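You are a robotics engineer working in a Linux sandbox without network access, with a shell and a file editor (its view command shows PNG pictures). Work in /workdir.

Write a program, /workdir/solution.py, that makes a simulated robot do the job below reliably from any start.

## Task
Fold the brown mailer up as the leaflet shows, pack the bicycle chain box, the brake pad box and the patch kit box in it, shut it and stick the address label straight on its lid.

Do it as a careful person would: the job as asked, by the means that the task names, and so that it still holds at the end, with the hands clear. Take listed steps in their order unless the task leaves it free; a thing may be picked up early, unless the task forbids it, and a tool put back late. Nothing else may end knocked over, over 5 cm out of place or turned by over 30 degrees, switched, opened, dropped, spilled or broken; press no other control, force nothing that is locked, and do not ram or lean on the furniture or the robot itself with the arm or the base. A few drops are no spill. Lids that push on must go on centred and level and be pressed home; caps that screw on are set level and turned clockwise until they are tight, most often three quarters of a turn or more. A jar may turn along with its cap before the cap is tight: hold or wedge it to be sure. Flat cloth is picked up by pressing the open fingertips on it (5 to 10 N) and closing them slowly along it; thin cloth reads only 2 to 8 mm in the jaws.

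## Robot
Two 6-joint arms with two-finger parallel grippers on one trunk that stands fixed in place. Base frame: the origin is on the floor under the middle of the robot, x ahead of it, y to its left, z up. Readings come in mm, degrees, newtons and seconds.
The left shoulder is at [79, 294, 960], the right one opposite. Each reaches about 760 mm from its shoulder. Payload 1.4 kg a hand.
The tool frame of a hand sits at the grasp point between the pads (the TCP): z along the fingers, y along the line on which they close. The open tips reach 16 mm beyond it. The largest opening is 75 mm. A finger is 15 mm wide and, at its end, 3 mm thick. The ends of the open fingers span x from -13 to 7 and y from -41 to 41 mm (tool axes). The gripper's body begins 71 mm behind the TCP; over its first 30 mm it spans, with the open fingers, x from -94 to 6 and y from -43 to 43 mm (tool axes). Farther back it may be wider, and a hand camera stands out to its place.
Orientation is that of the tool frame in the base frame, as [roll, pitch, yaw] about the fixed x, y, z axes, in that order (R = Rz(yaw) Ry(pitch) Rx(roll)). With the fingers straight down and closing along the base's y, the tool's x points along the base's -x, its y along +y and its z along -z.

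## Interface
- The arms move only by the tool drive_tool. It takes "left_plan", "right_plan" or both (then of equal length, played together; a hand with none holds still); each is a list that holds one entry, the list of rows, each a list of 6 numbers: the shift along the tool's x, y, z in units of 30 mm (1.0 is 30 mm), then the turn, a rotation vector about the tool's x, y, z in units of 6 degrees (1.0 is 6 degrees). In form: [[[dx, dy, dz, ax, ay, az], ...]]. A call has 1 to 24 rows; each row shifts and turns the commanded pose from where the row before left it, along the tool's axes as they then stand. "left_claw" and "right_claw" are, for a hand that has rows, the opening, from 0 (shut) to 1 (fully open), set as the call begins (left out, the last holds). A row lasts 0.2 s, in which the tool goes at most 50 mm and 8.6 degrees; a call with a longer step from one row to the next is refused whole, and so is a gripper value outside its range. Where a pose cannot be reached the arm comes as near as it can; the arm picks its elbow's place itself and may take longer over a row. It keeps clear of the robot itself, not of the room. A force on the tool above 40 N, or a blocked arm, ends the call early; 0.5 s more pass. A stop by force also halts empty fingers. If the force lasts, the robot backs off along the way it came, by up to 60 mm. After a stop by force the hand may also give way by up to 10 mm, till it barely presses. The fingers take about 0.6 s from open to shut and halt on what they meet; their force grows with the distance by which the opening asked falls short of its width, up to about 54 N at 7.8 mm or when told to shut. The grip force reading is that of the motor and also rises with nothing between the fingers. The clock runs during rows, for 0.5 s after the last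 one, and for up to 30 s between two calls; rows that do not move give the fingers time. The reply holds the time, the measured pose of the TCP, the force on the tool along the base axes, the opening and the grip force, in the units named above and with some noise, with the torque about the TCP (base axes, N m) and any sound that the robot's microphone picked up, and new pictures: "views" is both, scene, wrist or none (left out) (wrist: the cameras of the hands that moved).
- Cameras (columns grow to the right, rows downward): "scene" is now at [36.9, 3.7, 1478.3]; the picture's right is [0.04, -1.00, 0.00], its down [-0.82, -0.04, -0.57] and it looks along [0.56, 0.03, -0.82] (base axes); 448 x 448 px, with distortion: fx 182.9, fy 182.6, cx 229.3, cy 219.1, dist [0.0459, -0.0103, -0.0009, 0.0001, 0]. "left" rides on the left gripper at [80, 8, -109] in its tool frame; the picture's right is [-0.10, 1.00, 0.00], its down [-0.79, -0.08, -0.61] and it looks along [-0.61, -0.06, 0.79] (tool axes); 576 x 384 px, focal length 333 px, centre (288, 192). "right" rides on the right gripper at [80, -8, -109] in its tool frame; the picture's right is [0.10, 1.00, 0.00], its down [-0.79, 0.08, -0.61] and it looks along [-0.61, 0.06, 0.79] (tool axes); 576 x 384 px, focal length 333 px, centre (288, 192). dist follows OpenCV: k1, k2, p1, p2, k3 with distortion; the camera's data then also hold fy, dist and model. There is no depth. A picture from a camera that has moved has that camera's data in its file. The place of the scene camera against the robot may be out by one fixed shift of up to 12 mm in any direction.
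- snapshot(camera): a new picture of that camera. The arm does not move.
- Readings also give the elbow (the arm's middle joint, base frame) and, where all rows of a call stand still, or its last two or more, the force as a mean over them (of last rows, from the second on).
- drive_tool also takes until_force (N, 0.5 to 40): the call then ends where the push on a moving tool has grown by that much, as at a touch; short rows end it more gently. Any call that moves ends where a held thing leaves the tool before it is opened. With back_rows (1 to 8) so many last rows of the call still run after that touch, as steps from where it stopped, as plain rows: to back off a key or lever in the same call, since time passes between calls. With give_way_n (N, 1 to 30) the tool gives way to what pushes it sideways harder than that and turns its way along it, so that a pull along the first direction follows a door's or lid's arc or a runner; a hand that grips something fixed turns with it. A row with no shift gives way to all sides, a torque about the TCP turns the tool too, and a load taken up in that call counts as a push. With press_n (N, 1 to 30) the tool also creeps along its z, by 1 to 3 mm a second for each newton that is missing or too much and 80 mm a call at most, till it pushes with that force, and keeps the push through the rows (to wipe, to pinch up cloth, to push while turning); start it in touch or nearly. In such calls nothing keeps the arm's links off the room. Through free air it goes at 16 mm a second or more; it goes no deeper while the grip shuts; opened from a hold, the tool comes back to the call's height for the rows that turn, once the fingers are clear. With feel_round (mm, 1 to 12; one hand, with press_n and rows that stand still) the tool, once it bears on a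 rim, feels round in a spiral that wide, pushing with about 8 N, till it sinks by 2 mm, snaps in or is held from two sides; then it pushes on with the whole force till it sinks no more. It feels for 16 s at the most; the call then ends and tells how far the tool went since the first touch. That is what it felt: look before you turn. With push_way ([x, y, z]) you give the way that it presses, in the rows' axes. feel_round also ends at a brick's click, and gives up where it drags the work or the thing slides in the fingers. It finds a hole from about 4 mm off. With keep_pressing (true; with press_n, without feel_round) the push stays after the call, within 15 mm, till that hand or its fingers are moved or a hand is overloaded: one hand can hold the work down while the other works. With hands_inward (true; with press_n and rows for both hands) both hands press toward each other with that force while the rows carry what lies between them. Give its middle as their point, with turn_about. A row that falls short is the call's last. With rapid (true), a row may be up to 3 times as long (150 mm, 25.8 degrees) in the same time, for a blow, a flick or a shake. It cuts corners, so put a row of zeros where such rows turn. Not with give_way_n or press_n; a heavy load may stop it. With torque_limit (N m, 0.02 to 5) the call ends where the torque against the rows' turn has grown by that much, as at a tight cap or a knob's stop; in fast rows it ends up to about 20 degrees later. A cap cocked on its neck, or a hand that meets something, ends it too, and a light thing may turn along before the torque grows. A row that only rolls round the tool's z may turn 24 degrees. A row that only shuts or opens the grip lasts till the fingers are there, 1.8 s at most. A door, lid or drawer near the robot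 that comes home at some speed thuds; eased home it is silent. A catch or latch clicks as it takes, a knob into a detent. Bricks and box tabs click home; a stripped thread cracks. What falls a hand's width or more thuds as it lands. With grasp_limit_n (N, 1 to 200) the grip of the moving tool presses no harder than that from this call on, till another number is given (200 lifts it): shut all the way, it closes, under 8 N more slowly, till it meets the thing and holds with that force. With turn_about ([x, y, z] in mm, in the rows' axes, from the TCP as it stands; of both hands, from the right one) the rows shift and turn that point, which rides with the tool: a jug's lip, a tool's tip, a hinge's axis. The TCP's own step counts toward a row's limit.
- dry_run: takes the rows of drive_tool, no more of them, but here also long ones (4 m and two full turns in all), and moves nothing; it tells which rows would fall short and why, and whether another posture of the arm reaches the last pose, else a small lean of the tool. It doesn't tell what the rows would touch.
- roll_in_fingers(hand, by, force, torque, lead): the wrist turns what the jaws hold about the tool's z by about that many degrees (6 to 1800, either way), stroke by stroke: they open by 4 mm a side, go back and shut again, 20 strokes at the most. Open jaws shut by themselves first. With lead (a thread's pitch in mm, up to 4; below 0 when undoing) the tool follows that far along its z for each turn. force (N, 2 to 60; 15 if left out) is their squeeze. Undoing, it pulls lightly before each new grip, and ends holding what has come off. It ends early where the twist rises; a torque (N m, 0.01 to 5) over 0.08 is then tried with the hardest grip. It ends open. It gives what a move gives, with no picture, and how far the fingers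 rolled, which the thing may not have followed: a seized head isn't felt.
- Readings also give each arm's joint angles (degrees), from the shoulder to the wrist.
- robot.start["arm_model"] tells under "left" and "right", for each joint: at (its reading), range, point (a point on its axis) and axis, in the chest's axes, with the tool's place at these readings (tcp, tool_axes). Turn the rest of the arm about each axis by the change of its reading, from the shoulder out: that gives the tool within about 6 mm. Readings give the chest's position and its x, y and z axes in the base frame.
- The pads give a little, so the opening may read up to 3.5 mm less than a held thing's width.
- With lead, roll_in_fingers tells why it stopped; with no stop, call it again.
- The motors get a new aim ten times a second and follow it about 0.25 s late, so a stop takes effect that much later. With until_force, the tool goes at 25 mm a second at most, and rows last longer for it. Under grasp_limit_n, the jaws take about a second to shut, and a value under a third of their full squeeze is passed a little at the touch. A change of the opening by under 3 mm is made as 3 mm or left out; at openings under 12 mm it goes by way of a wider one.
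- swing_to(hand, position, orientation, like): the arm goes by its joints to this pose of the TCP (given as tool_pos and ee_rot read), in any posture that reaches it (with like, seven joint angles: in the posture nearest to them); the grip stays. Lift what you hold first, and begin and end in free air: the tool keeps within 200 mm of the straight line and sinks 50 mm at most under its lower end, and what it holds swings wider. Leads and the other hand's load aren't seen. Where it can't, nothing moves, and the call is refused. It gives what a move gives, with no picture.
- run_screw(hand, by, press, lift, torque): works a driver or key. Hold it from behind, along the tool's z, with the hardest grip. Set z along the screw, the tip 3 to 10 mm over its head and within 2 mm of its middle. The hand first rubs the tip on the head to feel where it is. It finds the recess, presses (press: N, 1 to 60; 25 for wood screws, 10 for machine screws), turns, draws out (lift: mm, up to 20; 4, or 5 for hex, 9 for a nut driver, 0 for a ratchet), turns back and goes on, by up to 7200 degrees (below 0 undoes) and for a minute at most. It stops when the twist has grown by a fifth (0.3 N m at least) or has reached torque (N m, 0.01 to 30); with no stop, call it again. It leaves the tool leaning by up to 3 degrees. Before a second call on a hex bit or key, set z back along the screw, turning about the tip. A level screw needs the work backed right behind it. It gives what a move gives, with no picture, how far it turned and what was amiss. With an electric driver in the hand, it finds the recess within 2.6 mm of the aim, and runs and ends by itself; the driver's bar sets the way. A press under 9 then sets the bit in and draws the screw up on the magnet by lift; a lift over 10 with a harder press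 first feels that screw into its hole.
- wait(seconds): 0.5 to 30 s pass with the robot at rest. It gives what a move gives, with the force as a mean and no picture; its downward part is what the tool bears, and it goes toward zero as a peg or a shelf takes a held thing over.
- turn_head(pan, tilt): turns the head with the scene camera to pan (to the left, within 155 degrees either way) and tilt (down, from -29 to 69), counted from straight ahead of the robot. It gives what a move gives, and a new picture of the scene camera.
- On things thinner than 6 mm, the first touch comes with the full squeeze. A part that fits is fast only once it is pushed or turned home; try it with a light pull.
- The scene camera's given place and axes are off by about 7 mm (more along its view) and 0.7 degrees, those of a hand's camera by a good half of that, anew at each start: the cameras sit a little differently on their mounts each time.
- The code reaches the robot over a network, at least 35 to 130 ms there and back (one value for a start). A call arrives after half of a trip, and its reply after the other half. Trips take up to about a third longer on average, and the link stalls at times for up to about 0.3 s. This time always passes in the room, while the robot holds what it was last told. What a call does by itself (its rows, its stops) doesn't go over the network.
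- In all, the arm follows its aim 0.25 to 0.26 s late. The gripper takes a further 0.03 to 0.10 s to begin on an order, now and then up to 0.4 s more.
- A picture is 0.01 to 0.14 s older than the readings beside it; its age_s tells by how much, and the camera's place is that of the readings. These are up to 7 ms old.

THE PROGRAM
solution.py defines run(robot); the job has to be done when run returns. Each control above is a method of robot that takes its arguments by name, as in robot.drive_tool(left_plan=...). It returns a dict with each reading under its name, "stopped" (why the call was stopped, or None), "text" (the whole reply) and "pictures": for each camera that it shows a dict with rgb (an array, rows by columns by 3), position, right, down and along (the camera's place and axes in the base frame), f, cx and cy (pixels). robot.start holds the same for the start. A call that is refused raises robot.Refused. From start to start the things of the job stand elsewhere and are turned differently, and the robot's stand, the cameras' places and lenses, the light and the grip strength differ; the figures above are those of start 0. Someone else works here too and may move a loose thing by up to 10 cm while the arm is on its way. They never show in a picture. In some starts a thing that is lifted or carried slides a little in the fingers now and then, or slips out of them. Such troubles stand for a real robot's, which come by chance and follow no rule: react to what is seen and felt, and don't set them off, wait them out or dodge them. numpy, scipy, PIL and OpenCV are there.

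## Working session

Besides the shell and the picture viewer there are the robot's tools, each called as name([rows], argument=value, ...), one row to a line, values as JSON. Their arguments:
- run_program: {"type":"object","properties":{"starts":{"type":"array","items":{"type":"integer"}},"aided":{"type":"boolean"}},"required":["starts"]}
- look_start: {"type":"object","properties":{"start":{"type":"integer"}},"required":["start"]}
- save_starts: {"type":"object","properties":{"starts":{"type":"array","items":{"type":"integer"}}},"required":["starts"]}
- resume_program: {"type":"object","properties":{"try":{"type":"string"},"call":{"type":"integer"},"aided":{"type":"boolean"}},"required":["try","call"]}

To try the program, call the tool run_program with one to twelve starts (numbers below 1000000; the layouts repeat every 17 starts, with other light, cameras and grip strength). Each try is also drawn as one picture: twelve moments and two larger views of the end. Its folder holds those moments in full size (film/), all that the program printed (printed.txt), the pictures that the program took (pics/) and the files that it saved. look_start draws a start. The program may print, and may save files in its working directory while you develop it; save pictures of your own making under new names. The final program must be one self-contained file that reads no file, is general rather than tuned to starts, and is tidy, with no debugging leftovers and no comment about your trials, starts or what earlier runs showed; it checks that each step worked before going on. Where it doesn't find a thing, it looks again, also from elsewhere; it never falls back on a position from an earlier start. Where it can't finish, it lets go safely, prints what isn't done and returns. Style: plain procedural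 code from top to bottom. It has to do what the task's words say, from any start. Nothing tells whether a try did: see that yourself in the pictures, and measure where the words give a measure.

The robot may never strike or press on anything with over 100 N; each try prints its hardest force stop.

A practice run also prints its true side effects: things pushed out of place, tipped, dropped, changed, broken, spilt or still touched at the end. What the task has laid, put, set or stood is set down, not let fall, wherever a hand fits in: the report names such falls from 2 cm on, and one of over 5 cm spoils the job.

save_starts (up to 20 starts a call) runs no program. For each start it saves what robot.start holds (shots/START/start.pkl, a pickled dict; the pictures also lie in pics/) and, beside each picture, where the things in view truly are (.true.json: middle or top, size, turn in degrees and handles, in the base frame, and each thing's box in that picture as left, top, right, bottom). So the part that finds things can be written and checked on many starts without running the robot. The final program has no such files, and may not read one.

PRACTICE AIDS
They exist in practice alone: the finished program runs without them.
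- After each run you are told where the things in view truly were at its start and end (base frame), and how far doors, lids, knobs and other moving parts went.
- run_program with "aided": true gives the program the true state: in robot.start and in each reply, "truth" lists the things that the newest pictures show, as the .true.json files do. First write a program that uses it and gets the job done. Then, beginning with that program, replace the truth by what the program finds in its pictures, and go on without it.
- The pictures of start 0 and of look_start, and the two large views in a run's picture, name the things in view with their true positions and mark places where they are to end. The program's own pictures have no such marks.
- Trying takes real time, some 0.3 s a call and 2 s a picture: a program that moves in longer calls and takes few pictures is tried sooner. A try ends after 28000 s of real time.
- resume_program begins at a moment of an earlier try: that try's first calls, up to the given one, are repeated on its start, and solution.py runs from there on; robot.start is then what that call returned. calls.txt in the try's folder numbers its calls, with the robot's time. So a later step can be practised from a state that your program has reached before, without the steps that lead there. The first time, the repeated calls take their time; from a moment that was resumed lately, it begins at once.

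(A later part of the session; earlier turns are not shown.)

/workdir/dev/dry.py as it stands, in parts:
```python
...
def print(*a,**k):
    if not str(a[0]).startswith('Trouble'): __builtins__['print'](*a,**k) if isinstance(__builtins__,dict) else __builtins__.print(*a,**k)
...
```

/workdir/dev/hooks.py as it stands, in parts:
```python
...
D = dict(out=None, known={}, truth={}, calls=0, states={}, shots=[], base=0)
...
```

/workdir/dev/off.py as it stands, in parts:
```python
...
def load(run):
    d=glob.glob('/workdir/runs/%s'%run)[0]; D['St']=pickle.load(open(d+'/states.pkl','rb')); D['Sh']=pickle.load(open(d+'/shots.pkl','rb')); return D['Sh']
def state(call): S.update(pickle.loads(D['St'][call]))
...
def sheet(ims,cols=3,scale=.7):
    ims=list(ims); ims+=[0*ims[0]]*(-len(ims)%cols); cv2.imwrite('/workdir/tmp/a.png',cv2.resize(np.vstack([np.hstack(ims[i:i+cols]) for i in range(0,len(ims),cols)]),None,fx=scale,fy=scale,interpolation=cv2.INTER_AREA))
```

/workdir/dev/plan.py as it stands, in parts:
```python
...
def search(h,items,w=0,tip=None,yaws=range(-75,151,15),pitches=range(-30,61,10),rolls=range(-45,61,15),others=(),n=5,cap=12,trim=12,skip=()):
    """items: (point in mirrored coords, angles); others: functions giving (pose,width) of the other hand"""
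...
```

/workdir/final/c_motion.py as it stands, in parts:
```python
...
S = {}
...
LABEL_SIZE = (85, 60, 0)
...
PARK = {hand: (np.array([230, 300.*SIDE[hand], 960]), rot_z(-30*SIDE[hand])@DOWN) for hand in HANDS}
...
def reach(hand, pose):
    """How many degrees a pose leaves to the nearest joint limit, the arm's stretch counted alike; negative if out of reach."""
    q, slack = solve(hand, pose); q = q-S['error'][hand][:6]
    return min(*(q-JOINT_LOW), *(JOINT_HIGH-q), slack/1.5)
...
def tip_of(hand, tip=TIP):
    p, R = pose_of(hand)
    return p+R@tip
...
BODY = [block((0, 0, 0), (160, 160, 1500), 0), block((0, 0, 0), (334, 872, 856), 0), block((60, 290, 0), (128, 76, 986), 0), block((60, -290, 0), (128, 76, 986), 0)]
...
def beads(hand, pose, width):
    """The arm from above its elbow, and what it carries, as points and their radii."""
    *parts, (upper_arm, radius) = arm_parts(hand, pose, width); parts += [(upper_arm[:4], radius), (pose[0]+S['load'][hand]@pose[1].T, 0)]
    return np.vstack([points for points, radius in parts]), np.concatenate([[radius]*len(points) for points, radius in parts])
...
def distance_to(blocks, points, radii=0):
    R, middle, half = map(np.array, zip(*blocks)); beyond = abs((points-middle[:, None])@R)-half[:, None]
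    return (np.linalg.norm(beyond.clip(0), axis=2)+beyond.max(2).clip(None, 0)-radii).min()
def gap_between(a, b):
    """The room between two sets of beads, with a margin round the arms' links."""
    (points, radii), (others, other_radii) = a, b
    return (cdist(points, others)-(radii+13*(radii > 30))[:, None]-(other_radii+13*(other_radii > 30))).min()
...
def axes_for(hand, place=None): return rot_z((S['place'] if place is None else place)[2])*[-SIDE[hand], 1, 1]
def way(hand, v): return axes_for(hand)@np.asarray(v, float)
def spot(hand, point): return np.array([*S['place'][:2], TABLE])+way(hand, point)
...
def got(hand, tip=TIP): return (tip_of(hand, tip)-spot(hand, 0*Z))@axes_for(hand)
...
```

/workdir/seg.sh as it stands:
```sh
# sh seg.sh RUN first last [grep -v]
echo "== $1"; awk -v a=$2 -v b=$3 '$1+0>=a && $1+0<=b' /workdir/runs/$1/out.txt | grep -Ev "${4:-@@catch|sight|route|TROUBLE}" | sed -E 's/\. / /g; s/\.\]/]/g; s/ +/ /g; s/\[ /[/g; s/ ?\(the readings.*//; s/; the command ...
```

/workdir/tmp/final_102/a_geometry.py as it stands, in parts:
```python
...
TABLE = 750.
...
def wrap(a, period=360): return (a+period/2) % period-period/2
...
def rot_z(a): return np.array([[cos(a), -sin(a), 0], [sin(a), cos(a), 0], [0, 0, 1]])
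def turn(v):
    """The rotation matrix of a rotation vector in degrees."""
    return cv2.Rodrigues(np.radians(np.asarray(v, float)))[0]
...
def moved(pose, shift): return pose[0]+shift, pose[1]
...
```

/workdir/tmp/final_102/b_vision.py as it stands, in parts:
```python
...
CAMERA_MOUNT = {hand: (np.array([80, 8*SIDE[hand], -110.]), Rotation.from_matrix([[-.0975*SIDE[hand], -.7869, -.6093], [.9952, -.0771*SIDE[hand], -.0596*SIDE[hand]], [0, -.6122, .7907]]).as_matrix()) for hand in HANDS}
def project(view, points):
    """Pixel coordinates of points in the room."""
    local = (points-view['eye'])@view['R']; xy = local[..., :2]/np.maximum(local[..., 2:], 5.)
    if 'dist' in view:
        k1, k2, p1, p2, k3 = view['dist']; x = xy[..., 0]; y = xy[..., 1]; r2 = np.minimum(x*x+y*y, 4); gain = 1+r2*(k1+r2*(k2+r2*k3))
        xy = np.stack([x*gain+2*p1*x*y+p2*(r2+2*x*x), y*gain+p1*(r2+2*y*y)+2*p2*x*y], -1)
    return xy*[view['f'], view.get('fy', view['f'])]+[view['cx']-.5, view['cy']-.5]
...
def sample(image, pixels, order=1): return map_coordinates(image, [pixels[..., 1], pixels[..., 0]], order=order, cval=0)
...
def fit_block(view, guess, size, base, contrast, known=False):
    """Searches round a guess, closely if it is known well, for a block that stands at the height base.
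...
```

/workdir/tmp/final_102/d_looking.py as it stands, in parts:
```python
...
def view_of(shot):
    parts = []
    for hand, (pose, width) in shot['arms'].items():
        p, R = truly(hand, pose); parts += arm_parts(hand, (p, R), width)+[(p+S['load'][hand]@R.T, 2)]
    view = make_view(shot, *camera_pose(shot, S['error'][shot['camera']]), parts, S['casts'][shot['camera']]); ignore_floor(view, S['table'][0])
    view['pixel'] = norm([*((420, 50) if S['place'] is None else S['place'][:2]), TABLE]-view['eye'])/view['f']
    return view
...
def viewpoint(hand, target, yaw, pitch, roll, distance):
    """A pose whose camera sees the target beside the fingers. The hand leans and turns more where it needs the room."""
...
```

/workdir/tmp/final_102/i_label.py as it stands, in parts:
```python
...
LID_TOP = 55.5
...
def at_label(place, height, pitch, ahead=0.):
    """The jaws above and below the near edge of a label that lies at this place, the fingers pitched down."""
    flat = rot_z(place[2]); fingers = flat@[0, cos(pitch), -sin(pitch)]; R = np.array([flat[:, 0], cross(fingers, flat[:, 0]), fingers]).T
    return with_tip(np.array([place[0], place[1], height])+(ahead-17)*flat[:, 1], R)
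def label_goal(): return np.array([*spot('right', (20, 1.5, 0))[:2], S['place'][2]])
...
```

```bash
cd /workdir && cat final/g_boxes.py | cut -c1-330; grep -h "would meet" runs/102_start307/calls.txt | head -3 | cut -c1-400
```

```text
#: The three boxes. Each has a place in the mailer, the hand's lean there, and the leans along the box with which it may be taken for that
STOWAGE = {'bicycle chain box': ((0, 12, 18), (90, 12, 15), (12, 6, 18)), 'brake pad box': ((-27, 4, 32), (0, 0, 40), (40, 44)), 'patch kit box': ((27, 4, 32), (0, 0, 40), (40, 44))}
ANY_LEAN = (0, 10, 20, 30, 40)
def footprint(name, place): return block(place, BOXES[name][1])[1]+rectangle(BOXES[name][1], 5)[0]@rot_z(place[2]).T
def grasp_for(hand, name, place, leans, blocks):
    """The roomiest pose with the jaws across a box, and its lean; None if there is none."""
    width = BOXES[name][1][1]+24; best = (3, None)
    for lean in leans:
        for yaw in (place[2], place[2]+180):
            pose = with_tip(np.array([place[0], place[1], TABLE+9]), rot_z(yaw)@rot_y(-lean)@DOWN); room = min(reach(hand, pose), reach(hand, moved(pose, 50*Z)), 10)
            if room > best[0]: room = min(room, distance_to(blocks, *beads(hand, moved(pose, 6*Z), width))-3)-lean/100
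            if room > best[0]: best = (room, (pose, lean))
    return best[1]
def holds(hand, name): return abs(width_of(hand)-BOXES[name][1][1]+1.5) < 4
def pick(hand, name, pose):
    length, width, height = BOXES[name][1]
    travel(hand, moved(pose, 45*Z), width+24); view = view_of(shoot(hand)); seen, share = fit_block(view, S['things'][name], BOXES[name][1], TABLE, box_contrast(view, BOXES[name][0]), True); LOG('look at', name, seen, share)
    require(share > .62, 'the '+name+' is not where it was seen')
    pose = moved(pose, (seen-S['things'][name])*[1, 1, 0]); keep_thing(name, seen); go(hand, moved(pose, 25*Z)); settle(hand, moved(pose, 25*Z))
    go(hand, moved(pose, sag(hand)), step=10, rest=1); grip(hand, 0, 6, grasp_limit_n=14); LOG('picked', name, width_of(hand), pose_of(hand)[0]-pose[0])
    require(holds(hand, name), 'the '+name+' is not between the fingers')
    outline = footprint(name, S['things'].pop(name)); S['load'][hand] = (np.vstack([outline-Z*height/2, outline+Z*height/2])-pose[0])@pose[1]; S['carried'][hand] = name
    go(hand, moved(pose, 35*Z), step=12)
def open_hand(hand, claw):
    relax(hand); grip(hand, claw, 3); S['load'][hand] = np.zeros((0, 3)); S['carried'].pop(hand, None)
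def set_down(hand, name, place, pose):
    travel(hand, moved(pose, 35*Z)); require(holds(hand, name), 'the '+name+' slipped out')
    go(hand, moved(pose, 18*Z)); settle(hand, moved(pose, 18*Z)); go(hand, moved(pose, sag(hand)*[1, 1, .5]-2*Z), step=8, rest=1)
    open_hand(hand, BOXES[name][1][1]+24); keep_thing(name, place); go(hand, moved(pose, 50*Z))
def put_away(hand):
    """Sets the box in the hand down on a free part of the table."""
    name = S['carried'][hand]; lean = math.degrees(math.acos(-pose_of(hand)[1][2, 2])); S['things'][name] = np.array([420, 300*SIDE[hand], 0.])
    goal = free_place(hand, name, lean, [spot(hand, 0*Z)]); S['things'].pop(name)
    if goal: set_down(hand, name, *goal)
def pull(hand, name):
    """Draws a box that is too far to grasp toward the shoulder with a fingertip on its top."""
    place = S['things'][name]; toward = unit([80-place[0], 300*SIDE[hand]-place[1], 0]); top = np.array([*place[:2], TABLE+BOXES[name][1][2]])
    options = [with_tip(top, rot_z(atan(-toward[1], -toward[0]))@rot_y(-lean)@DOWN, TIP_EDGE) for lean in (28, 36, 44, 52)]; pose = max(options, key=lambda pose: min(6, reach(hand, moved(pose, 30*Z))))
    room = dispenser_blocks()+box_blocks(name)+mailer_blocks(); ways = [length*rot_z(aside)@toward for length in (90, 60, 35) for aside in (0, 25, -25, 50, -50)]
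    shift = max(ways, key=lambda shift: min(12, distance_to(room, footprint(name, place+shift)-Z*8))); end = moved(pose, shift)
    travel(hand, moved(pose, 30*Z), 0); go(hand, moved(pose, 12*Z)); settle(hand, moved(pose, 12*Z))
    go(hand, pose, pushing(hand, pose, -6*Z), *[pushing(hand, moved(pose, shift*share), 3.5*unit(shift)-6*Z) for share in (.1, 1)], pushing(hand, end, -6*Z), end, moved(end, 50*Z), step=8)
    keep_thing(name, place+shift)
def free_place(hand, name, lean, keep_out):
    """A free place to set a box down with this lean: if possible one from which it can be taken for packing."""
    front, right, left = S['table']; blocks = surroundings(name); now = S['things'][name]
    places = [np.array([x, y*SIDE[hand], yaw]) for x in np.arange(front+50, 680, 20) for y in np.arange(100, 520, 20) for yaw in (0, 30, -30, 60, -60, 90) if right+55 < y*SIDE[hand] < left-55]
    places.sort(key=lambda place: norm((place-now)[:2])+.5*abs(place[2]))
    def free(place):
        outline = footprint(name, place)
        return outline[:, 0].min() > front+8 and distance_to([block(place, BOXES[name][1])], keep_out) > 20 and distance_to(blocks[1:], outline-8*Z) > 22
    for leans in (STOWAGE[name][2], (lean,)):
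        for place in filter(free, places):
            grasp = grasp_for(hand, name, place, (lean,), blocks)
            if grasp and grasp_for(hand, name, place, leans, fixed_blocks()+box_blocks(name)+S['open mailer']): return place, grasp[0]
    return None
def shift_box(hand, name, keep_out):
    """Moves a box to a better place, or at least nearer."""
    for leans in (ANY_LEAN[:2], ANY_LEAN[2:3], ANY_LEAN[3:]):
        grasp = grasp_for(hand, name, S['things'][name], leans, surroundings(name)); goal = grasp and free_place(hand, name, grasp[1], keep_out)
        if goal:
            LOG('shift', name, S['things'][name], grasp[1], goal[0]); pick(hand, name, grasp[0]); set_down(hand, name, *goal)
            return
    LOG('pull', name, S['things'][name]); pull(hand, name)
def work_area():
    """Points on the parts of the table that the mailer and the fingertips pass over from now on."""
    stages = S['stages']; flat = blank(); lying = EDGE_POINT[abs(EDGE_POINT[:, 1]) < 110]
    places = [S['place'], stages['flat'], stages['stood'], stages['over'], stages['work']] if flat else [S['place'], stages['work']]
    fingers = grid(np.arange(-300, 301, 20.), np.arange(-90, 51, 20.), 0).reshape(-1, 3); patches = [(stages['work'], fingers)]+[(stages['flat'], grid([-210, -185, -160, -140], [85, 110, 130], 0).reshape(-1, 3))]*flat
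    for a, b in zip(places, places[1:]):
        change = np.array([*(b-a)[:2], wrap(b[2]-a[2])])
        patches += [(a+change*share, (EDGE_POINT if b is stages['flat'] else lying)[::3]) for share in np.linspace(0, 1, 2+int(abs(change[2])/10+norm(change[:2])/40))]
    return np.vstack([[*place[:2], TABLE+9]+points@rot_z(place[2]).T for place, points in patches])
def in_the_way(): return [name for name in BOXES if name in S['things'] and distance_to([block(S['things'][name], BOXES[name][1])], work_area()) < 2]
def clear_away(name):
    hand = nearer_hand(S['things'][name]); look_at(hand, name)
    if name in in_the_way(): shift_box(hand, name, work_area())
    park(hand)
def overhang(hand, name):
    """Looks into the mailer. Returns how far a box juts over its walls or into the wings' way, as a shift in the room; None if it is not there."""
    channel, size = BOXES[name]; top = CARD+size[2]+20*(STOWAGE[name][0][2] > 25); points = grid(np.arange(-130, 131, 2.), np.arange(-90, 91, 2.), top)
    travel(hand, viewpoint(hand, spot('right', STOWAGE[name][0]), 10, 0, 0, 300), 0); shot = shoot(hand); read_mailer([view_of(shot)], {}); view = view_of(shot)
    coloured = sample(tint(view, channel)*view['open'], project(view, spot('right', 0*Z)+points@axes_for('right').T)) > .6
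    points = points[cv2.erode(coloured.astype(np.uint8), np.ones((2, 2))) > 0]
    if (abs(points[:, :2]) < [80, 48]).all(1).sum() < 40: return None
    low, high = np.percentile(points, (1, 99), axis=0); LOG('extent', name, len(points), low[:2], high[:2]); inside = np.array([66, 51, 99])
    return way('right', (high-inside).clip(0)+(low+inside).clip(None, 0))
def stow(hand, name):
    """Lowers a box into the mailer. Where it comes to lean on a wall, it is taken again and moved off that wall."""
    point, lean, _ = STOWAGE[name]; back = 10 if point[2] < 25 else 6; width = BOXES[name][1][1]
    def above(forward, z): return put(hand, (-SIDE[hand]*point[0], point[1]+forward, z), leaning(hand, *lean))
    def leave(): LOG('@down', hand); open_hand(hand, width+7); go(hand, backed(aim_of(hand), 25), above(-back-10, 100), step=12)
    for attempts_left in (1, 0):
        travel(hand, above(-45, 105)); go(hand, above(-back, 82)); settle(hand, above(-back, 82)); offset = sag(hand)
        require(holds(hand, name), 'the '+name+' slipped out')
        if sighted(hand):
            go(hand, moved(above(-back/2, (point[2]+82)/2), offset*[1, 1, .5]), moved(above(0, point[2]), offset*[1, 1, .3]), step=8, rest=1)
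            if got(hand)[2] < point[2]+13: break
        LOG('@kept', hand); go(hand, moved(above(-back, 82), offset), above(-45, 115), step=12); require(attempts_left, 'the '+name+' did not go down into the mailer')
        park(hand); look(hands=(OTHER[hand],))
    leave()
    for _ in range(3):
        jut = overhang(hand, name)
        if jut is None or norm(jut) < 1: return jut is not None
        travel(hand, above(-back-10, 100), width+12); go(hand, above(-back, 82)); settle(hand, above(-back, 82)); pose = above(0, point[2]+9)
        go(hand, pose, step=8, rest=1); grip(hand, 0, 6, grasp_limit_n=10); go(hand, moved(pose, -jut-9*unit(jut)), step=5, rest=2); leave()
    return True
def pack(name):
    bring_to(S['stages']['work'], 25, 7)
    if name not in S['things']:
        if overhang('left', name) is not None: return S['packed'].append(name)
        find_things([name])
    hand = nearer_hand(S['things'][name]); place = look_at(hand, name); grasp = grasp_for(hand, name, place, STOWAGE[name][2], surroundings(name))
    if grasp is None:
        shift_box(hand, name, [spot(hand, 0*Z)]); park(hand)
        return
    pick(hand, name, grasp[0])
    if stow(hand, name): S['packed'].append(name)
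    park(hand); look()
```

```bash
cd /workdir && for r in 102_start309 102_start307; do n=$(grep -m1 "STEP sticking" runs/$r/out.txt | cut -d' ' -f1); W=140 sh seg.sh $r $n $((n+125)) "sight|route|@@gain"; done; cat tmp/s13.py
```

```text
== 102_start309
980 look 0.96 at [407 73 -99] err [-2.4 0.1 -0.5] llw+4 lwt-6 liw+7 rlw+35 | fw=89 bw=91 l=91 tf=88 lfe=89 lbe=89 llw=96 low=90 lwt=94 liw=8
980 STEP sticking the label on 
983 label 0.29 [-12.5 -11 90 ] 0.00 
986 look at label [662.9 -161.7 99 ] 0.90 err [-6.1 -3.7 1 ]
986 pitch 28 28.9 
990 @ready r [211 238 76] [1 -2 -2] w36 B[0 -1 0] t0
996 @pinched r [200 273 77] [1 -0 0] w0 B[0 -1 0] t0
997 @@rock r [200 275 80] [1 -3 4] w2 10 2.2 39.6 
998 @@rock r [199 273 79] [-1 3 1] w1 10 1.6 37.8 
999 @@rock r [201 275 80] [2 -3 0] w1 14 2.2 39.9 
1000 @@rock r [198 273 79] [-1 3 -0] w2 14 1.5 37.4 
1001 @@rock r [200 275 79] [1 -0 -1] w2 18 1.9 40.2 
1002 @@rock r [199 273 79] [-2 5 0] w3 18 1.1 37.0 
1003 @@rock r [202 276 81] [1 -1 2] w2 21 3.7 46.2 
1004 @@rock r [199 273 79] [-1 2 2] w4 21 1.6 41.9 
1005 @@rock r [204 277 83] [1 0 3] w3 24 5.5 52.3 
1006 @@rock r [199 273 79] [-1 4 3] w5 24 2.0 46.7 
1007 @@rock r [205 278 82] [0 1 4] w4 26 4.8 58.4 
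1008 @@rock r [199 273 81] [-1 3 3] w5 26 3.0 51.6 
1009 @@rock r [204 277 83] [1 1 4] w4 26 5.2 64.4 
1010 @@rock r [200 274 80] [-2 5 2] w5 26 2.5 56.7 
1011 TROUBLE the label did not come off its dispenser 
1021 look 0.96 at [407 73 -99] err [-2.2 0 -0.6] llw+4 lwt-6 liw+7 rlw+35 | fw=89 bw=91 l=91 tf=88 lfe=89 lbe=89 llw=96 low=90 lwt=94 liw=85
1021 STEP sticking the label on 
1024 label 0.29 [-12 -5.1 89.1] 0.00 
1027 look at label [756.7 4 24 ] 0.31 err [180.7 178 11 ]
1029 look at label [624.7 -284.5 104.6] 0.32 err [57.7 -57.5 67.6]
1065 look at label [783.4 -295.7 0.1] 0.44 err [70.4 -44.7 -3.9]
1067 look at label [683.8 -404.8 49.3] 0.42 err [-12.2 -174.8 55.3]
1069 look at label [837 -311.2 90.4] 0.45 err [150 -26.2 77.4]
1069 TROUBLE the label could not be measured 
1079 look 0.96 at [407 73 -99] err [-2.2 -0.1 -0.6] llw+4 lwt-6 liw+7 rlw+34 | fw=89 bw=91 l=91 tf=88 lfe=89 lbe~89 llw=96 low=90 lwt=94 liw
1079 STEP sticking the label on 
1082 label 0.35 [-14.6 -24.2 -88.4] 0.00 
1085 look at label [788.8 -293.5 -0.1] 0.46 err [56.8 -45.5 -4.1]
1087 look at label [820 -337.6 90.2] 0.49 err [110 -19.6 62.2]
== 102_start307
991 look 0.96 at [405 82 -93] err [-4 1.7 0.6] l+6 tf+7 llw+11 lwt-6 liw+7 rlw+9 | fw=89 bw=91 l=91 tf=88 lfe=89 lbe=89 llw=93 low=90 lwt=95
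991 STEP sticking the label on 
994 label 0.35 [-19.6 -15.1 -0.2] 0.00 
997 look at label [414.7 -373.3 89.3] 0.88 err [-4.3 -6.3 0.3]
997 pitch 46 8.2 
1003 @ready r [456 -13 74] [-0 -1 -2] w36 B[1 -1 0] t0
1009 @pinched r [455 24 81] [0 2 -2] w0 B[1 -1 0] t0
1010 @@rock r [454 24 84] [0 -6 9] w2 10 2.6 22.7 
1011 @@rock r [453 22 84] [-0 -0 3] w2 10 2.9 22.6 
1012 @@rock r [453 23 84] [0 -2 4] w2 14 3.6 22.4 
1013 @@rock r [454 22 84] [-0 1 2] w3 14 3.3 22.2 
1014 @@rock r [454 22 85] [1 -1 5] w3 18 3.9 22.0 
1015 @@rock r [454 21 84] [0 1 1] w4 18 3.2 21.6 
1016 @@rock r [454 22 86] [1 -1 5] w3 21 4.8 24.6 
1017 @@rock r [455 20 84] [1 -0 3] w3 21 3.5 24.1 
1018 @@rock r [458 23 86] [2 -2 7] w3 24 4.7 27.0 
1019 @@rock r [460 30 103] [-1 0 1] w0 24 22.1 26.5 
1021 @taken r [458 17 136] [0 -0 2] w0 B[1 -1 0] t0
1030 label 0.68 [3.6 11.7 16.2] 30.0 
1036 label 0.53 [10.6 -10.1 4.2] 35.2 
1041 label 0.44 [-19 17.6 -3.2] 14.8 
1041 TROUBLE the label is not between the fingers 
1048 !! m can: row 16 (row 16: the arm would meet the other arm; short by 11.0 mm and 0.0 degrees)
1048 TROUBLE recovering an arm fell short of its pose 
1051 !! m can: row 12 (row 12: the arm would meet the other arm; short by 11.0 mm and 0.0 degrees)
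1051 TROUBLE recovering an arm fell short of its pose 
1054 !! rm can: row 12 (row 12: the arm would meet the other arm; short by 8.0 mm and 0.0 degrees)
1054 TROUBLE recovering an arm fell short of its pose 
1054 GAVE UP an arm fell short of its pose 
1055 !! arm can: row 1 (row 1: the arm would meet the other arm; short by 7.0 mm and 1.0 degrees)
1057 !! m can: row 12 (row 12: the arm would meet the other arm; short by 11.0 mm and 0.0 degrees)
exec(open('/workdir/dev/off.py').read())
data=[]
for run in sorted(glob.glob('/workdir/runs/10[12]_*')):
    name=run.split('/')[-1]; L=open(run+'/out.txt').read().split('\n'); calls=[int(l.split()[0]) for l in L if re.match(r'\d+ label ',l) and not l.strip().endswith(' 0.00')]
    if not calls: continue
    Sh=load(name)
    for c in calls:
        s=[s for s in Sh if s['call']==c][0]; T={t['name']:t for t in s['truth']}; sh=shot(s); data.append((name,c,sh,{k:v for k,v in S.items()},T))
        if name[-3:] in('307','313','306','305'): t=T['address label']; m=T['brown mailer']; print(name,c,{k:v for k,v in t.items() if k not in('name','box')},m['yaw'],m['centre'])
pickle.dump(data,open('/workdir/tmp/labels.pkl','wb'))
```

```bash
cd /workdir && cat > tmp/s15.py <<'EOF'
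exec(open('/workdir/dev/off.py').read())
data=pickle.load(open('/workdir/tmp/labels.pkl','rb')); ims=[]
for name,c,sh,St,T in data:
    S.update(St); t=T.get('address label'); m=T['brown mailer']
    v=view_of(sh); p=project(v,tip_of('right')).astype(int); im=np.pad(sh['rgb'][...,::-1],((150,150),(150,150),(0,0)))[p[1]+150-90:p[1]+150+90,p[0]+150-110:p[0]+150+130].copy()
    cv2.putText(im,'%s %d y%.0f t%.0f'%(name[-3:],c,wrap(t['yaw']-m['yaw'],180),t['tilt']),(2,12),0,.42,(0,0,255),1); ims.append(im)
print(len(ims)); sheet(ims,7,.95)
EOF
python3 tmp/s15.py
```

```text
33
```

View /workdir/tmp/a.png

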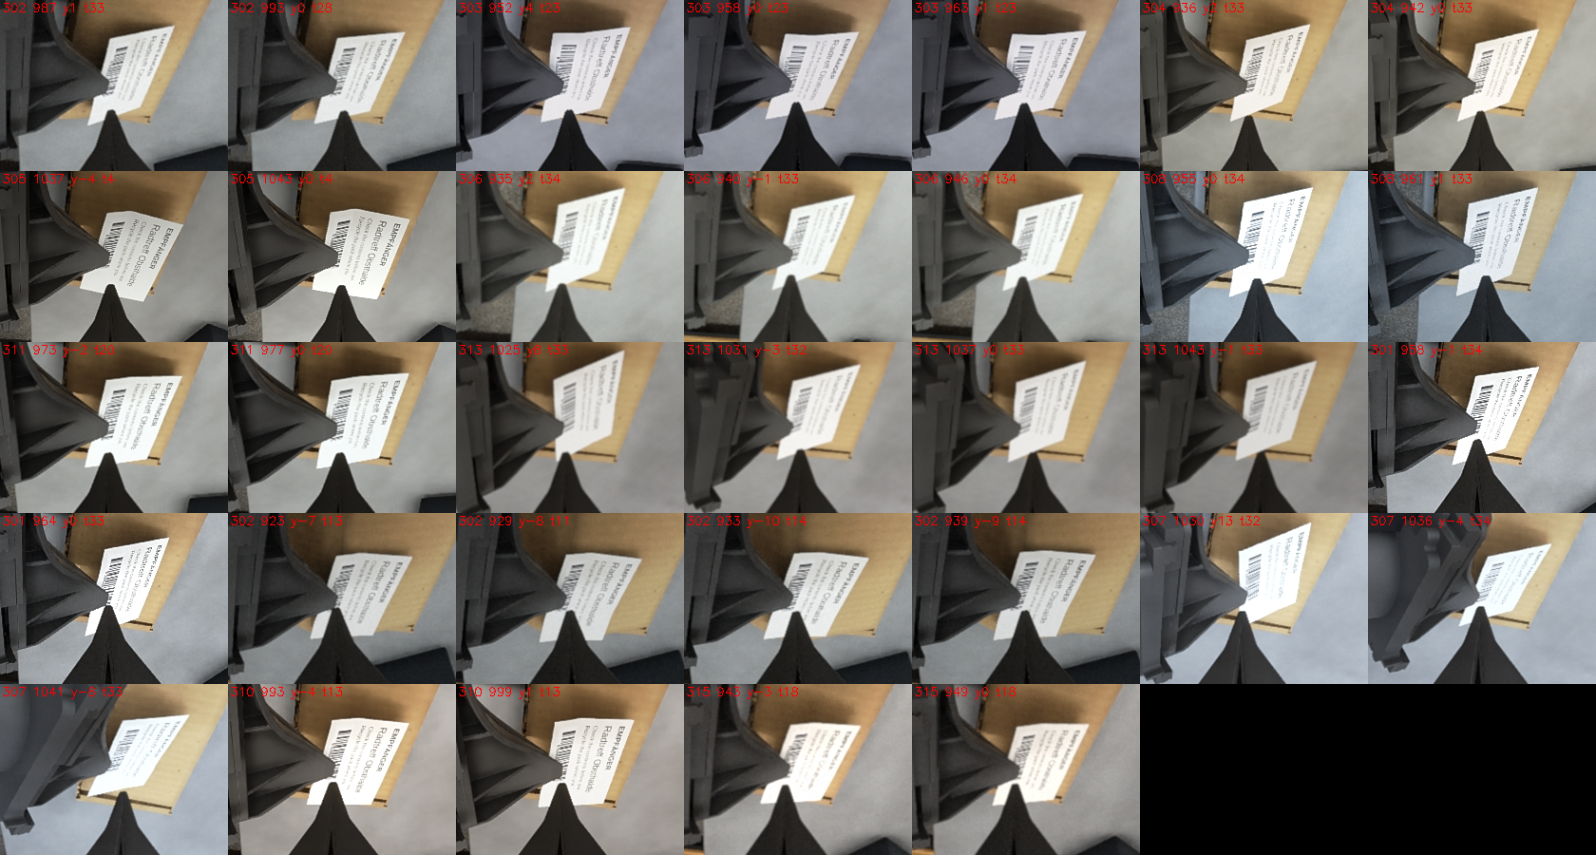

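```bash
cd /workdir && cat > tmp/s16.py <<'EOF'
exec(open('/workdir/dev/off.py').read())
data=pickle.load(open('/workdir/tmp/labels.pkl','rb'))
def fit(view,pivot,hangs,a,b):
    fits=[]
    def contrast(inner, outer): return ((sample(view['shade'], inner)-sample(view['shade'], outer))/a+(sample(view['brown'], outer)-sample(view['brown'], inner))/b).clip(-1, 1)
    for hang in hangs:
        T = turn(way('right', X)*hang); level = dict(view, R=T@view['R'], eye=pivot+T@(view['eye']-pivot))
        place, share = fit_block(level, label_goal(), LABEL_SIZE, pivot[2], contrast); place[2] = S['place'][2]+wrap(place[2]-S['place'][2], 180); fits.append((share, *place, hang))
    fits = np.array(fits); weights = np.exp((fits[:, 0]-fits[:, 0].max())/.02); mean = weights@fits/weights.sum()
    return fits[:, 0].max(), mean[1:4], mean[4]
for name,c,sh,St,T in data[int(sys.argv[1])::2]:
    S.update(St); t=T.get('address label'); m=T['brown mailer']; v=view_of(sh); true=wrap(t['yaw']-m['yaw'],180); out=''
    tp=(np.array(t['centre'])-[*m['centre'][:2],TABLE])@rot_z(m['yaw'])
    for a,b in ((.5,.2),(.25,.2)):
        share,p,h=fit(v,tip_of('right'),np.arange(-20,46,5),a,b); q=((p-S['place'])*[1,1,0])@rot_z(S['place'][2]); out+=' | %.2f yaw%+.1f x%+.0f y%+.0f h%.0f'%(share,p[2]-S['place'][2]-true,q[0]-tp[0],q[1]-tp[1],h)
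    print(name[:3],name[-3:],c,'true %.0f tilt %.0f'%(true,t['tilt']),tp.round(),got('right').round(),out,flush=True)
EOF
(python3 tmp/s16.py 0 > tmp/o1.txt & python3 tmp/s16.py 1 > tmp/o2.txt; wait); sort tmp/o1.txt tmp/o2.txt
```

```text
101 302 987 true 1 tilt 33 [21.  4. 80.] [ 20. -16.  94.]  | 0.74 yaw+0.7 x-4 y-1 h30 | 0.79 yaw+0.6 x-4 y-0 h30
101 302 993 true 0 tilt 28 [25.  2. 77.] [ 24. -19.  90.]  | 0.76 yaw+0.3 x-4 y-1 h25 | 0.81 yaw+0.4 x-3 y-1 h25
101 303 952 true 4 tilt 23 [16. -0. 82.] [ 20. -16.  92.]  | 0.71 yaw-0.1 x-3 y-0 h21 | 0.77 yaw+0.0 x-2 y-0 h22
101 303 958 true 0 tilt 23 [24.  2. 83.] [ 26. -13.  93.]  | 0.70 yaw-1.2 x-3 y-0 h22 | 0.73 yaw-1.5 x-2 y+0 h23
101 303 963 true 1 tilt 23 [23.  2. 83.] [ 26. -13.  92.]  | 0.70 yaw-0.6 x-2 y+1 h22 | 0.75 yaw-0.3 x-3 y-0 h22
101 304 936 true 2 tilt 33 [15.  3. 79.] [ 19. -15.  92.]  | 0.78 yaw-0.3 x-2 y+1 h30 | 0.83 yaw-0.1 x-2 y+2 h30
101 304 942 true 0 tilt 33 [21.  1. 80.] [ 24. -18.  93.]  | 0.76 yaw-0.1 x-0 y+3 h31 | 0.81 yaw-0.1 x-0 y+3 h30
101 305 1037 true -4 tilt 4 [23.  2. 91.] [ 20. -16.  92.]  | 0.67 yaw-0.0 x-1 y+1 h3 | 0.74 yaw-0.3 x-1 y+2 h4
101 305 1043 true 0 tilt 4 [20.  1. 91.] [ 19. -17.  92.]  | 0.71 yaw+0.0 x-1 y+1 h4 | 0.74 yaw-0.1 x-1 y+1 h3
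101 306 935 true 2 tilt 34 [14.  0. 80.] [ 20. -16.  93.]  | 0.70 yaw+1.1 x-4 y-0 h29 | 0.80 yaw+0.6 x-3 y+0 h30
101 306 940 true -1 tilt 33 [25.  2. 80.] [ 29. -15.  94.]  | 0.70 yaw-0.1 x-4 y+2 h30 | 0.79 yaw-0.3 x-3 y+2 h31
101 306 946 true 0 tilt 34 [25.  0. 79.] [ 28. -18.  93.]  | 0.72 yaw+0.1 x-4 y+1 h30 | 0.80 yaw-0.1 x-3 y+2 h31
101 308 955 true 0 tilt 34 [17. -0. 78.] [ 21. -16.  92.]  | 0.67 yaw-0.4 x-1 y+3 h30 | 0.76 yaw-0.6 x-1 y+3 h30
101 308 961 true 1 tilt 33 [21. -2. 78.] [ 24. -16.  92.]  | 0.70 yaw-1.0 x-2 y+4 h30 | 0.76 yaw-0.8 x-2 y+5 h31
101 311 973 true -2 tilt 20 [23.  3. 83.] [ 20. -16.  92.]  | 0.79 yaw-1.2 x-2 y+2 h20 | 0.79 yaw-1.2 x-1 y+3 h23
101 311 977 true 0 tilt 20 [23.  1. 82.] [ 20. -18.  92.]  | 0.79 yaw-0.4 x-2 y+1 h20 | 0.79 yaw-0.4 x-2 y+2 h21
101 313 1025 true 8 tilt 33 [13.  2. 76.] [ 20. -17.  91.]  | 0.76 yaw+2.5 x-2 y+3 h30 | 0.82 yaw+2.1 x-2 y+3 h30
101 313 1031 true -3 tilt 32 [22. -1. 75.] [ 25. -21.  90.]  | 0.68 yaw+0.0 x+0 y+6 h32 | 0.74 yaw-0.4 x+1 y+10 h35
101 313 1037 true 0 tilt 33 [19. -5. 76.] [ 22. -25.  90.]  | 0.69 yaw+1.6 x-0 y+7 h33 | 0.77 yaw+2.1 x+0 y+7 h34
101 313 1043 true -1 tilt 33 [18. -4. 76.] [ 21. -25.  91.]  | 0.66 yaw-0.0 x+0 y+8 h34 | 0.74 yaw-0.5 x+1 y+10 h36
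102 301 958 true -1 tilt 34 [18. -0. 79.] [ 22. -16.  91.]  | 0.71 yaw-0.7 x-2 y+1 h31 | 0.74 yaw-0.3 x-1 y+3 h33
102 301 964 true 0 tilt 33 [22.  1. 81.] [ 26. -14.  93.]  | 0.73 yaw+0.8 x-3 y+0 h30 | 0.73 yaw+0.7 x-2 y+1 h31
102 302 923 true -7 tilt 13 [ 27. -22.  89.] [ 20. -15.  94.]  | 0.71 yaw+8.6 x-7 y+28 h15 | 0.73 yaw+9.0 x-7 y+29 h16
102 302 929 true -8 tilt 11 [ 28. -24.  88.] [ 19. -20.  92.]  | 0.71 yaw+9.2 x-7 y+27 h15 | 0.71 yaw+10.2 x-7 y+27 h14
102 302 933 true -10 tilt 14 [ 26. -26.  86.] [ 18. -20.  92.]  | 0.71 yaw+8.5 x-6 y+27 h16 | 0.71 yaw+10.3 x-6 y+28 h18
102 302 939 true -9 tilt 14 [ 25. -26.  86.] [ 20. -19.  92.]  | 0.70 yaw+9.8 x-6 y+27 h18 | 0.71 yaw+10.5 x-6 y+26 h17
102 307 1030 true 13 tilt 32 [10.  4. 78.] [ 21. -16.  93.]  | 0.68 yaw+3.2 x-2 y+1 h30 | 0.78 yaw+3.3 x-1 y+1 h30
102 307 1036 true -4 tilt 34 [23.  1. 78.] [ 28. -22.  94.]  | 0.53 yaw+8.2 x+6 y+12 h35 | 0.61 yaw+0.2 x+9 y+15 h38
102 307 1041 true -8 tilt 33 [ 12. -10.  77.] [ 15. -33.  94.]  | 0.44 yaw+4.8 x-8 y-8 h15 | 0.49 yaw+20.8 x-1 y+4 h31
102 310 993 true -4 tilt 13 [21. -0. 85.] [ 21. -16.  91.]  | 0.74 yaw-0.2 x-0 y+2 h18 | 0.75 yaw-0.4 x-0 y+2 h17
102 310 999 true 1 tilt 13 [21. -1. 85.] [ 21. -17.  90.]  | 0.77 yaw-1.2 x-1 y+1 h15 | 0.77 yaw-1.1 x-1 y+2 h16
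102 315 943 true -3 tilt 18 [19. -0. 87.] [ 20. -15.  93.]  | 0.75 yaw+0.1 x+0 y+2 h20 | 0.75 yaw+0.1 x+0 y+2 h19
102 315 949 true 0 tilt 18 [20.  0. 89.] [ 22. -16.  93.]  | 0.73 yaw+0.2 x+1 y+3 h19 | 0.77 yaw-0.0 x+1 y+3 h18
```

```bash
cd /workdir && cat > tmp/s17.py <<'EOF'
exec(open('/workdir/dev/off.py').read())
data=pickle.load(open('/workdir/tmp/labels.pkl','rb')); ims=[]
for name,c,sh,St,T in data:
    if name[-3:]=='307' or c==1031:
        S.update(St); v=view_of(sh); im=v['rgb'][...,::-1].copy(); im[v['open']==0]=im[v['open']==0]//4*3+np.uint8([60,0,0])
        pivot=tip_of('right'); cv2.circle(im,tuple(project(v,pivot).astype(int)),3,(0,0,255),-1); ims.append(im); print(c,(v['eye']-spot('right',0*Z))@axes_for('right'),S['angles']['lid'])
sheet(ims,2,1)
EOF
python3 tmp/s17.py; grep -E "^10(2[2-9]|3[0-9]|4[01]) " runs/102_start307/out.txt | cut -c1-150
```

```text
1031 [-146.4  -40.7  276.5] 89.3172162110174
1030 [-143.1  -54.5  278.2] 92.56933666501854
1036 [-143.2  -54.2  278.3] 92.06177585241443
1041 [-143.4  -53.8  278.3] 91.45449511331043
1029 sight left 0.86 59 at [404.  82. -94.] err [-5.3  2.   0.5] tf+7 rlw+9
1030 label 0.68 [ 3.6 11.7 16.2] 30.0 
1035 sight left 0.89 50 at [404.  82. -94.] err [-5.4  1.8  0.5] tf+7 rlw+9
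1036 label 0.53 [ 10.6 -10.1 4.2] 35.2 
1040 sight left 0.90 54 at [403.  82. -93.] err [-5.6  1.7  0.6] tf+7 llw+11 lwt-6 rlw+9
1041 label 0.44 [-19. 17.6 -3.2] 14.8 
1041 TROUBLE the label is not between the fingers 
```

View /workdir/tmp/a.png

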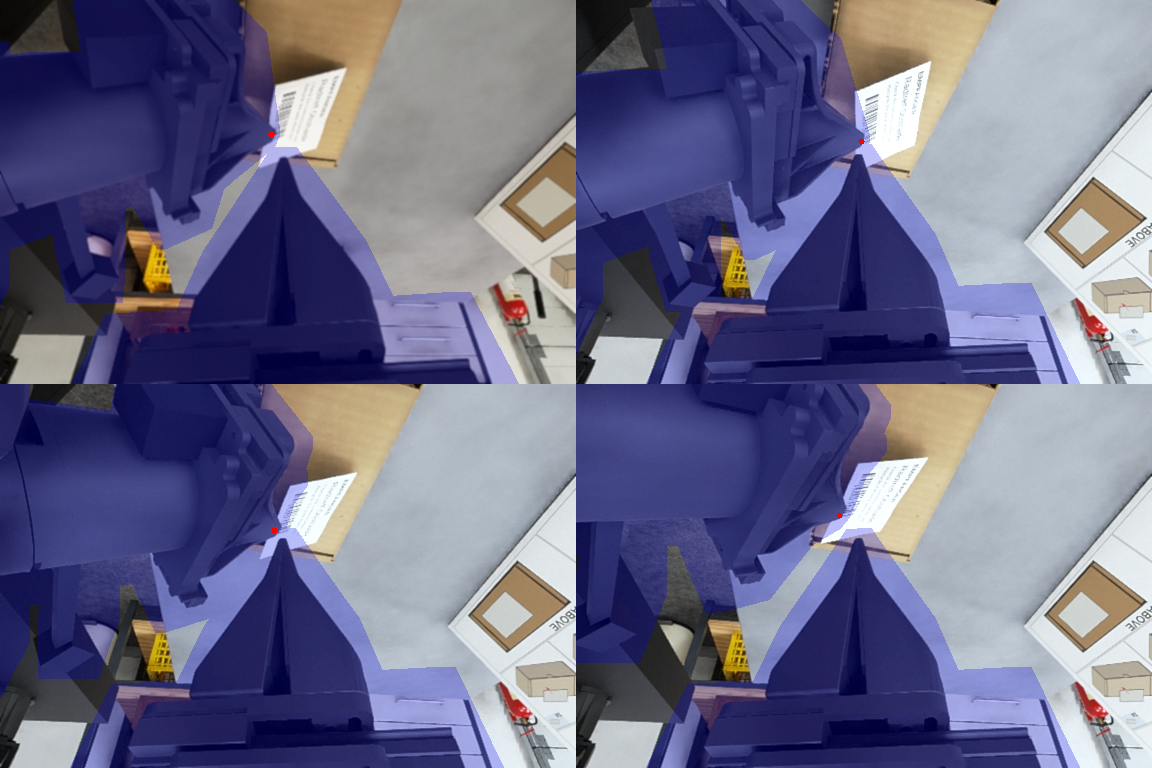

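```bash
cd /workdir && cat > tmp/s18.py <<'EOF'
exec(open('/workdir/dev/off.py').read())
data=pickle.load(open('/workdir/tmp/labels.pkl','rb')); S.update(data[0][3])
for place in ((410,76,-91),(395,60,-97),(425,96,-85),(400,40,-91)):
  S['place']=np.array(place,float)
  for yaw,pitch in ((75,15),(90,15),(100,15),(100,22)):
    S['read']=dict(S['read'],right_tool_pos=PARK['right'][0].tolist(),right_ee_rot=Rotation.from_matrix(PARK['right'][1]).as_euler('xyz',degrees=True).tolist())
    p=viewpoint('left', spot('right', (20, 0, 80)), yaw, pitch, 0, 260); eye=p[0]+p[1]@CAMERA_MOUNT['left'][0]; gaps=[]
    for turn_ in (-16,0,16):
        g=label_goal()+[0,0,turn_]; r=at_label(g,TABLE+LID_TOP+58,28); gaps.append((round(gap_between(beads('left',p,75),beads('right',r,0))),round(reach('right',r)),round(distance_to(BODY,*beads('right',moved(r,-50*Z),0)))))
    print(place,yaw,pitch,((eye-spot('right',0*Z))@axes_for('right')).round(),round(reach('left',p)),gaps)
EOF
python3 tmp/s18.py
```

```text
(410, 76, -91) 75 15 [-141.  -46.  279.] 30 [(3, 25, 24), (3, 31, 24), (13, 44, 32)]
(410, 76, -91) 90 15 [-147.   -3.  279.] 25 [(4, 25, 24), (12, 31, 24), (26, 44, 32)]
(410, 76, -91) 100 15 [-145.   26.  279.] 21 [(8, 25, 24), (21, 31, 24), (35, 44, 32)]
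(410, 76, -91) 100 22 [-168.   30.  257.] 24 [(5, 25, 24), (22, 31, 24), (38, 44, 32)]
(395, 60, -97) 75 15 [-135.  -63.  279.] 31 [(4, 24, 22), (6, 28, 19), (10, 38, 24)]
(395, 60, -97) 90 15 [-146.  -20.  279.] 26 [(7, 24, 22), (9, 28, 19), (21, 38, 24)]
(395, 60, -97) 100 15 [-147.    9.  279.] 22 [(4, 24, 22), (15, 28, 19), (30, 38, 24)]
(395, 60, -97) 100 22 [-170.   10.  257.] 26 [(4, 24, 22), (14, 28, 19), (32, 38, 24)]
(425, 96, -85) 75 15 [-145.  -29.  279.] 28 [(8, 27, 26), (5, 36, 29), (18, 51, 40)]
(425, 96, -85) 90 15 [-147.   15.  279.] 23 [(4, 27, 26), (17, 36, 29), (32, 51, 40)]
(425, 96, -85) 100 15 [-141.   43.  279.] 19 [(13, 27, 26), (26, 36, 29), (40, 51, 40)]
(425, 96, -85) 100 22 [-164.   49.  257.] 21 [(11, 27, 26), (28, 36, 29), (44, 51, 40)]
(400, 40, -91) 75 15 [-141.  -46.  279.] 30 [(3, 25, 26), (3, 32, 27), (13, 45, 29)]
(400, 40, -91) 90 15 [-147.   -3.  279.] 25 [(4, 25, 26), (12, 32, 27), (26, 45, 29)]
(400, 40, -91) 100 15 [-145.   26.  279.] 21 [(8, 25, 26), (21, 32, 27), (35, 45, 29)]
(400, 40, -91) 100 22 [-168.   30.  257.] 26 [(5, 25, 26), (22, 32, 27), (38, 45, 29)]
```

```bash
cd /workdir && grep -hE "@bent|@stood|@tuck|@wall" runs/102_start3*/out.txt | sed -E 's/^[0-9]+ (@[a-z]+).* (w[0-9-]+) .*/\1 \2/' | sort | uniq -c; python3 - <<'EOF'
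exec(open('/workdir/dev/off.py').read())
D['St']=pickle.load(open('/workdir/runs/102_start310/states.pkl','rb')); L=open('/workdir/runs/102_start310/out.txt').read().split('\n')
for l in L:
    if any(t in l for t in ('@bent','@stood','@tuck','@wall','@pinched','@taken','@wing','@front','@on top','@smoothed','@laid')):
        c=int(l.split()[0]); state(c-1); h={'l':'left','r':'right'}[re.search(r' ([lr]) \[',l)[1]]; print(l[:20],S['read'][h+'_width'],S['read'][h+'_gripper_force'])
EOF
```

```text
     10 @bent w2
     12 @bent w3
      2 @bent w4
      9 @stood w2
      3 @stood w3
      3 @tuck w2
      6 @tuck w3
      1 @tuck w6
     34 @wall w9
131 @stood r [ 55. 9 2.4 53.0
141 @bent r [ 53. -4 2.4 52.7
165 @bent l [89. 7.  3.2 53.3
197 @front r [-49. - 0.0 36.8
612 @wall l [ 82. -2 8.8 32.3
653 @wing r [49. 48. 0.0 36.1
677 @wall l [ 85. -1 8.8 32.1
700 @wing r [41. 21. 0.0 35.8
725 @wall l [ 85. -2 8.8 32.4
743 @wing r [40. 29. 0.0 35.8
768 @wall r [ 83. -1 8.8 34.0
793 @wing l [41. 31. 0.0 41.2
838 @wall l [ 85. -2 8.8 32.3
858 @tuck r [ 26. 33 6.0 26.4
881 @on top l [ 90.  0.0 40.9
981 @pinched r [298. 0.0 52.8
984 @taken r [302. 1 0.0 53.2
1001 @laid r [ 21. - 0.0 53.0
1058 @smoothed r [ 6 0.0 0.0
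1063 @smoothed r [-7 0.0 0.1
```

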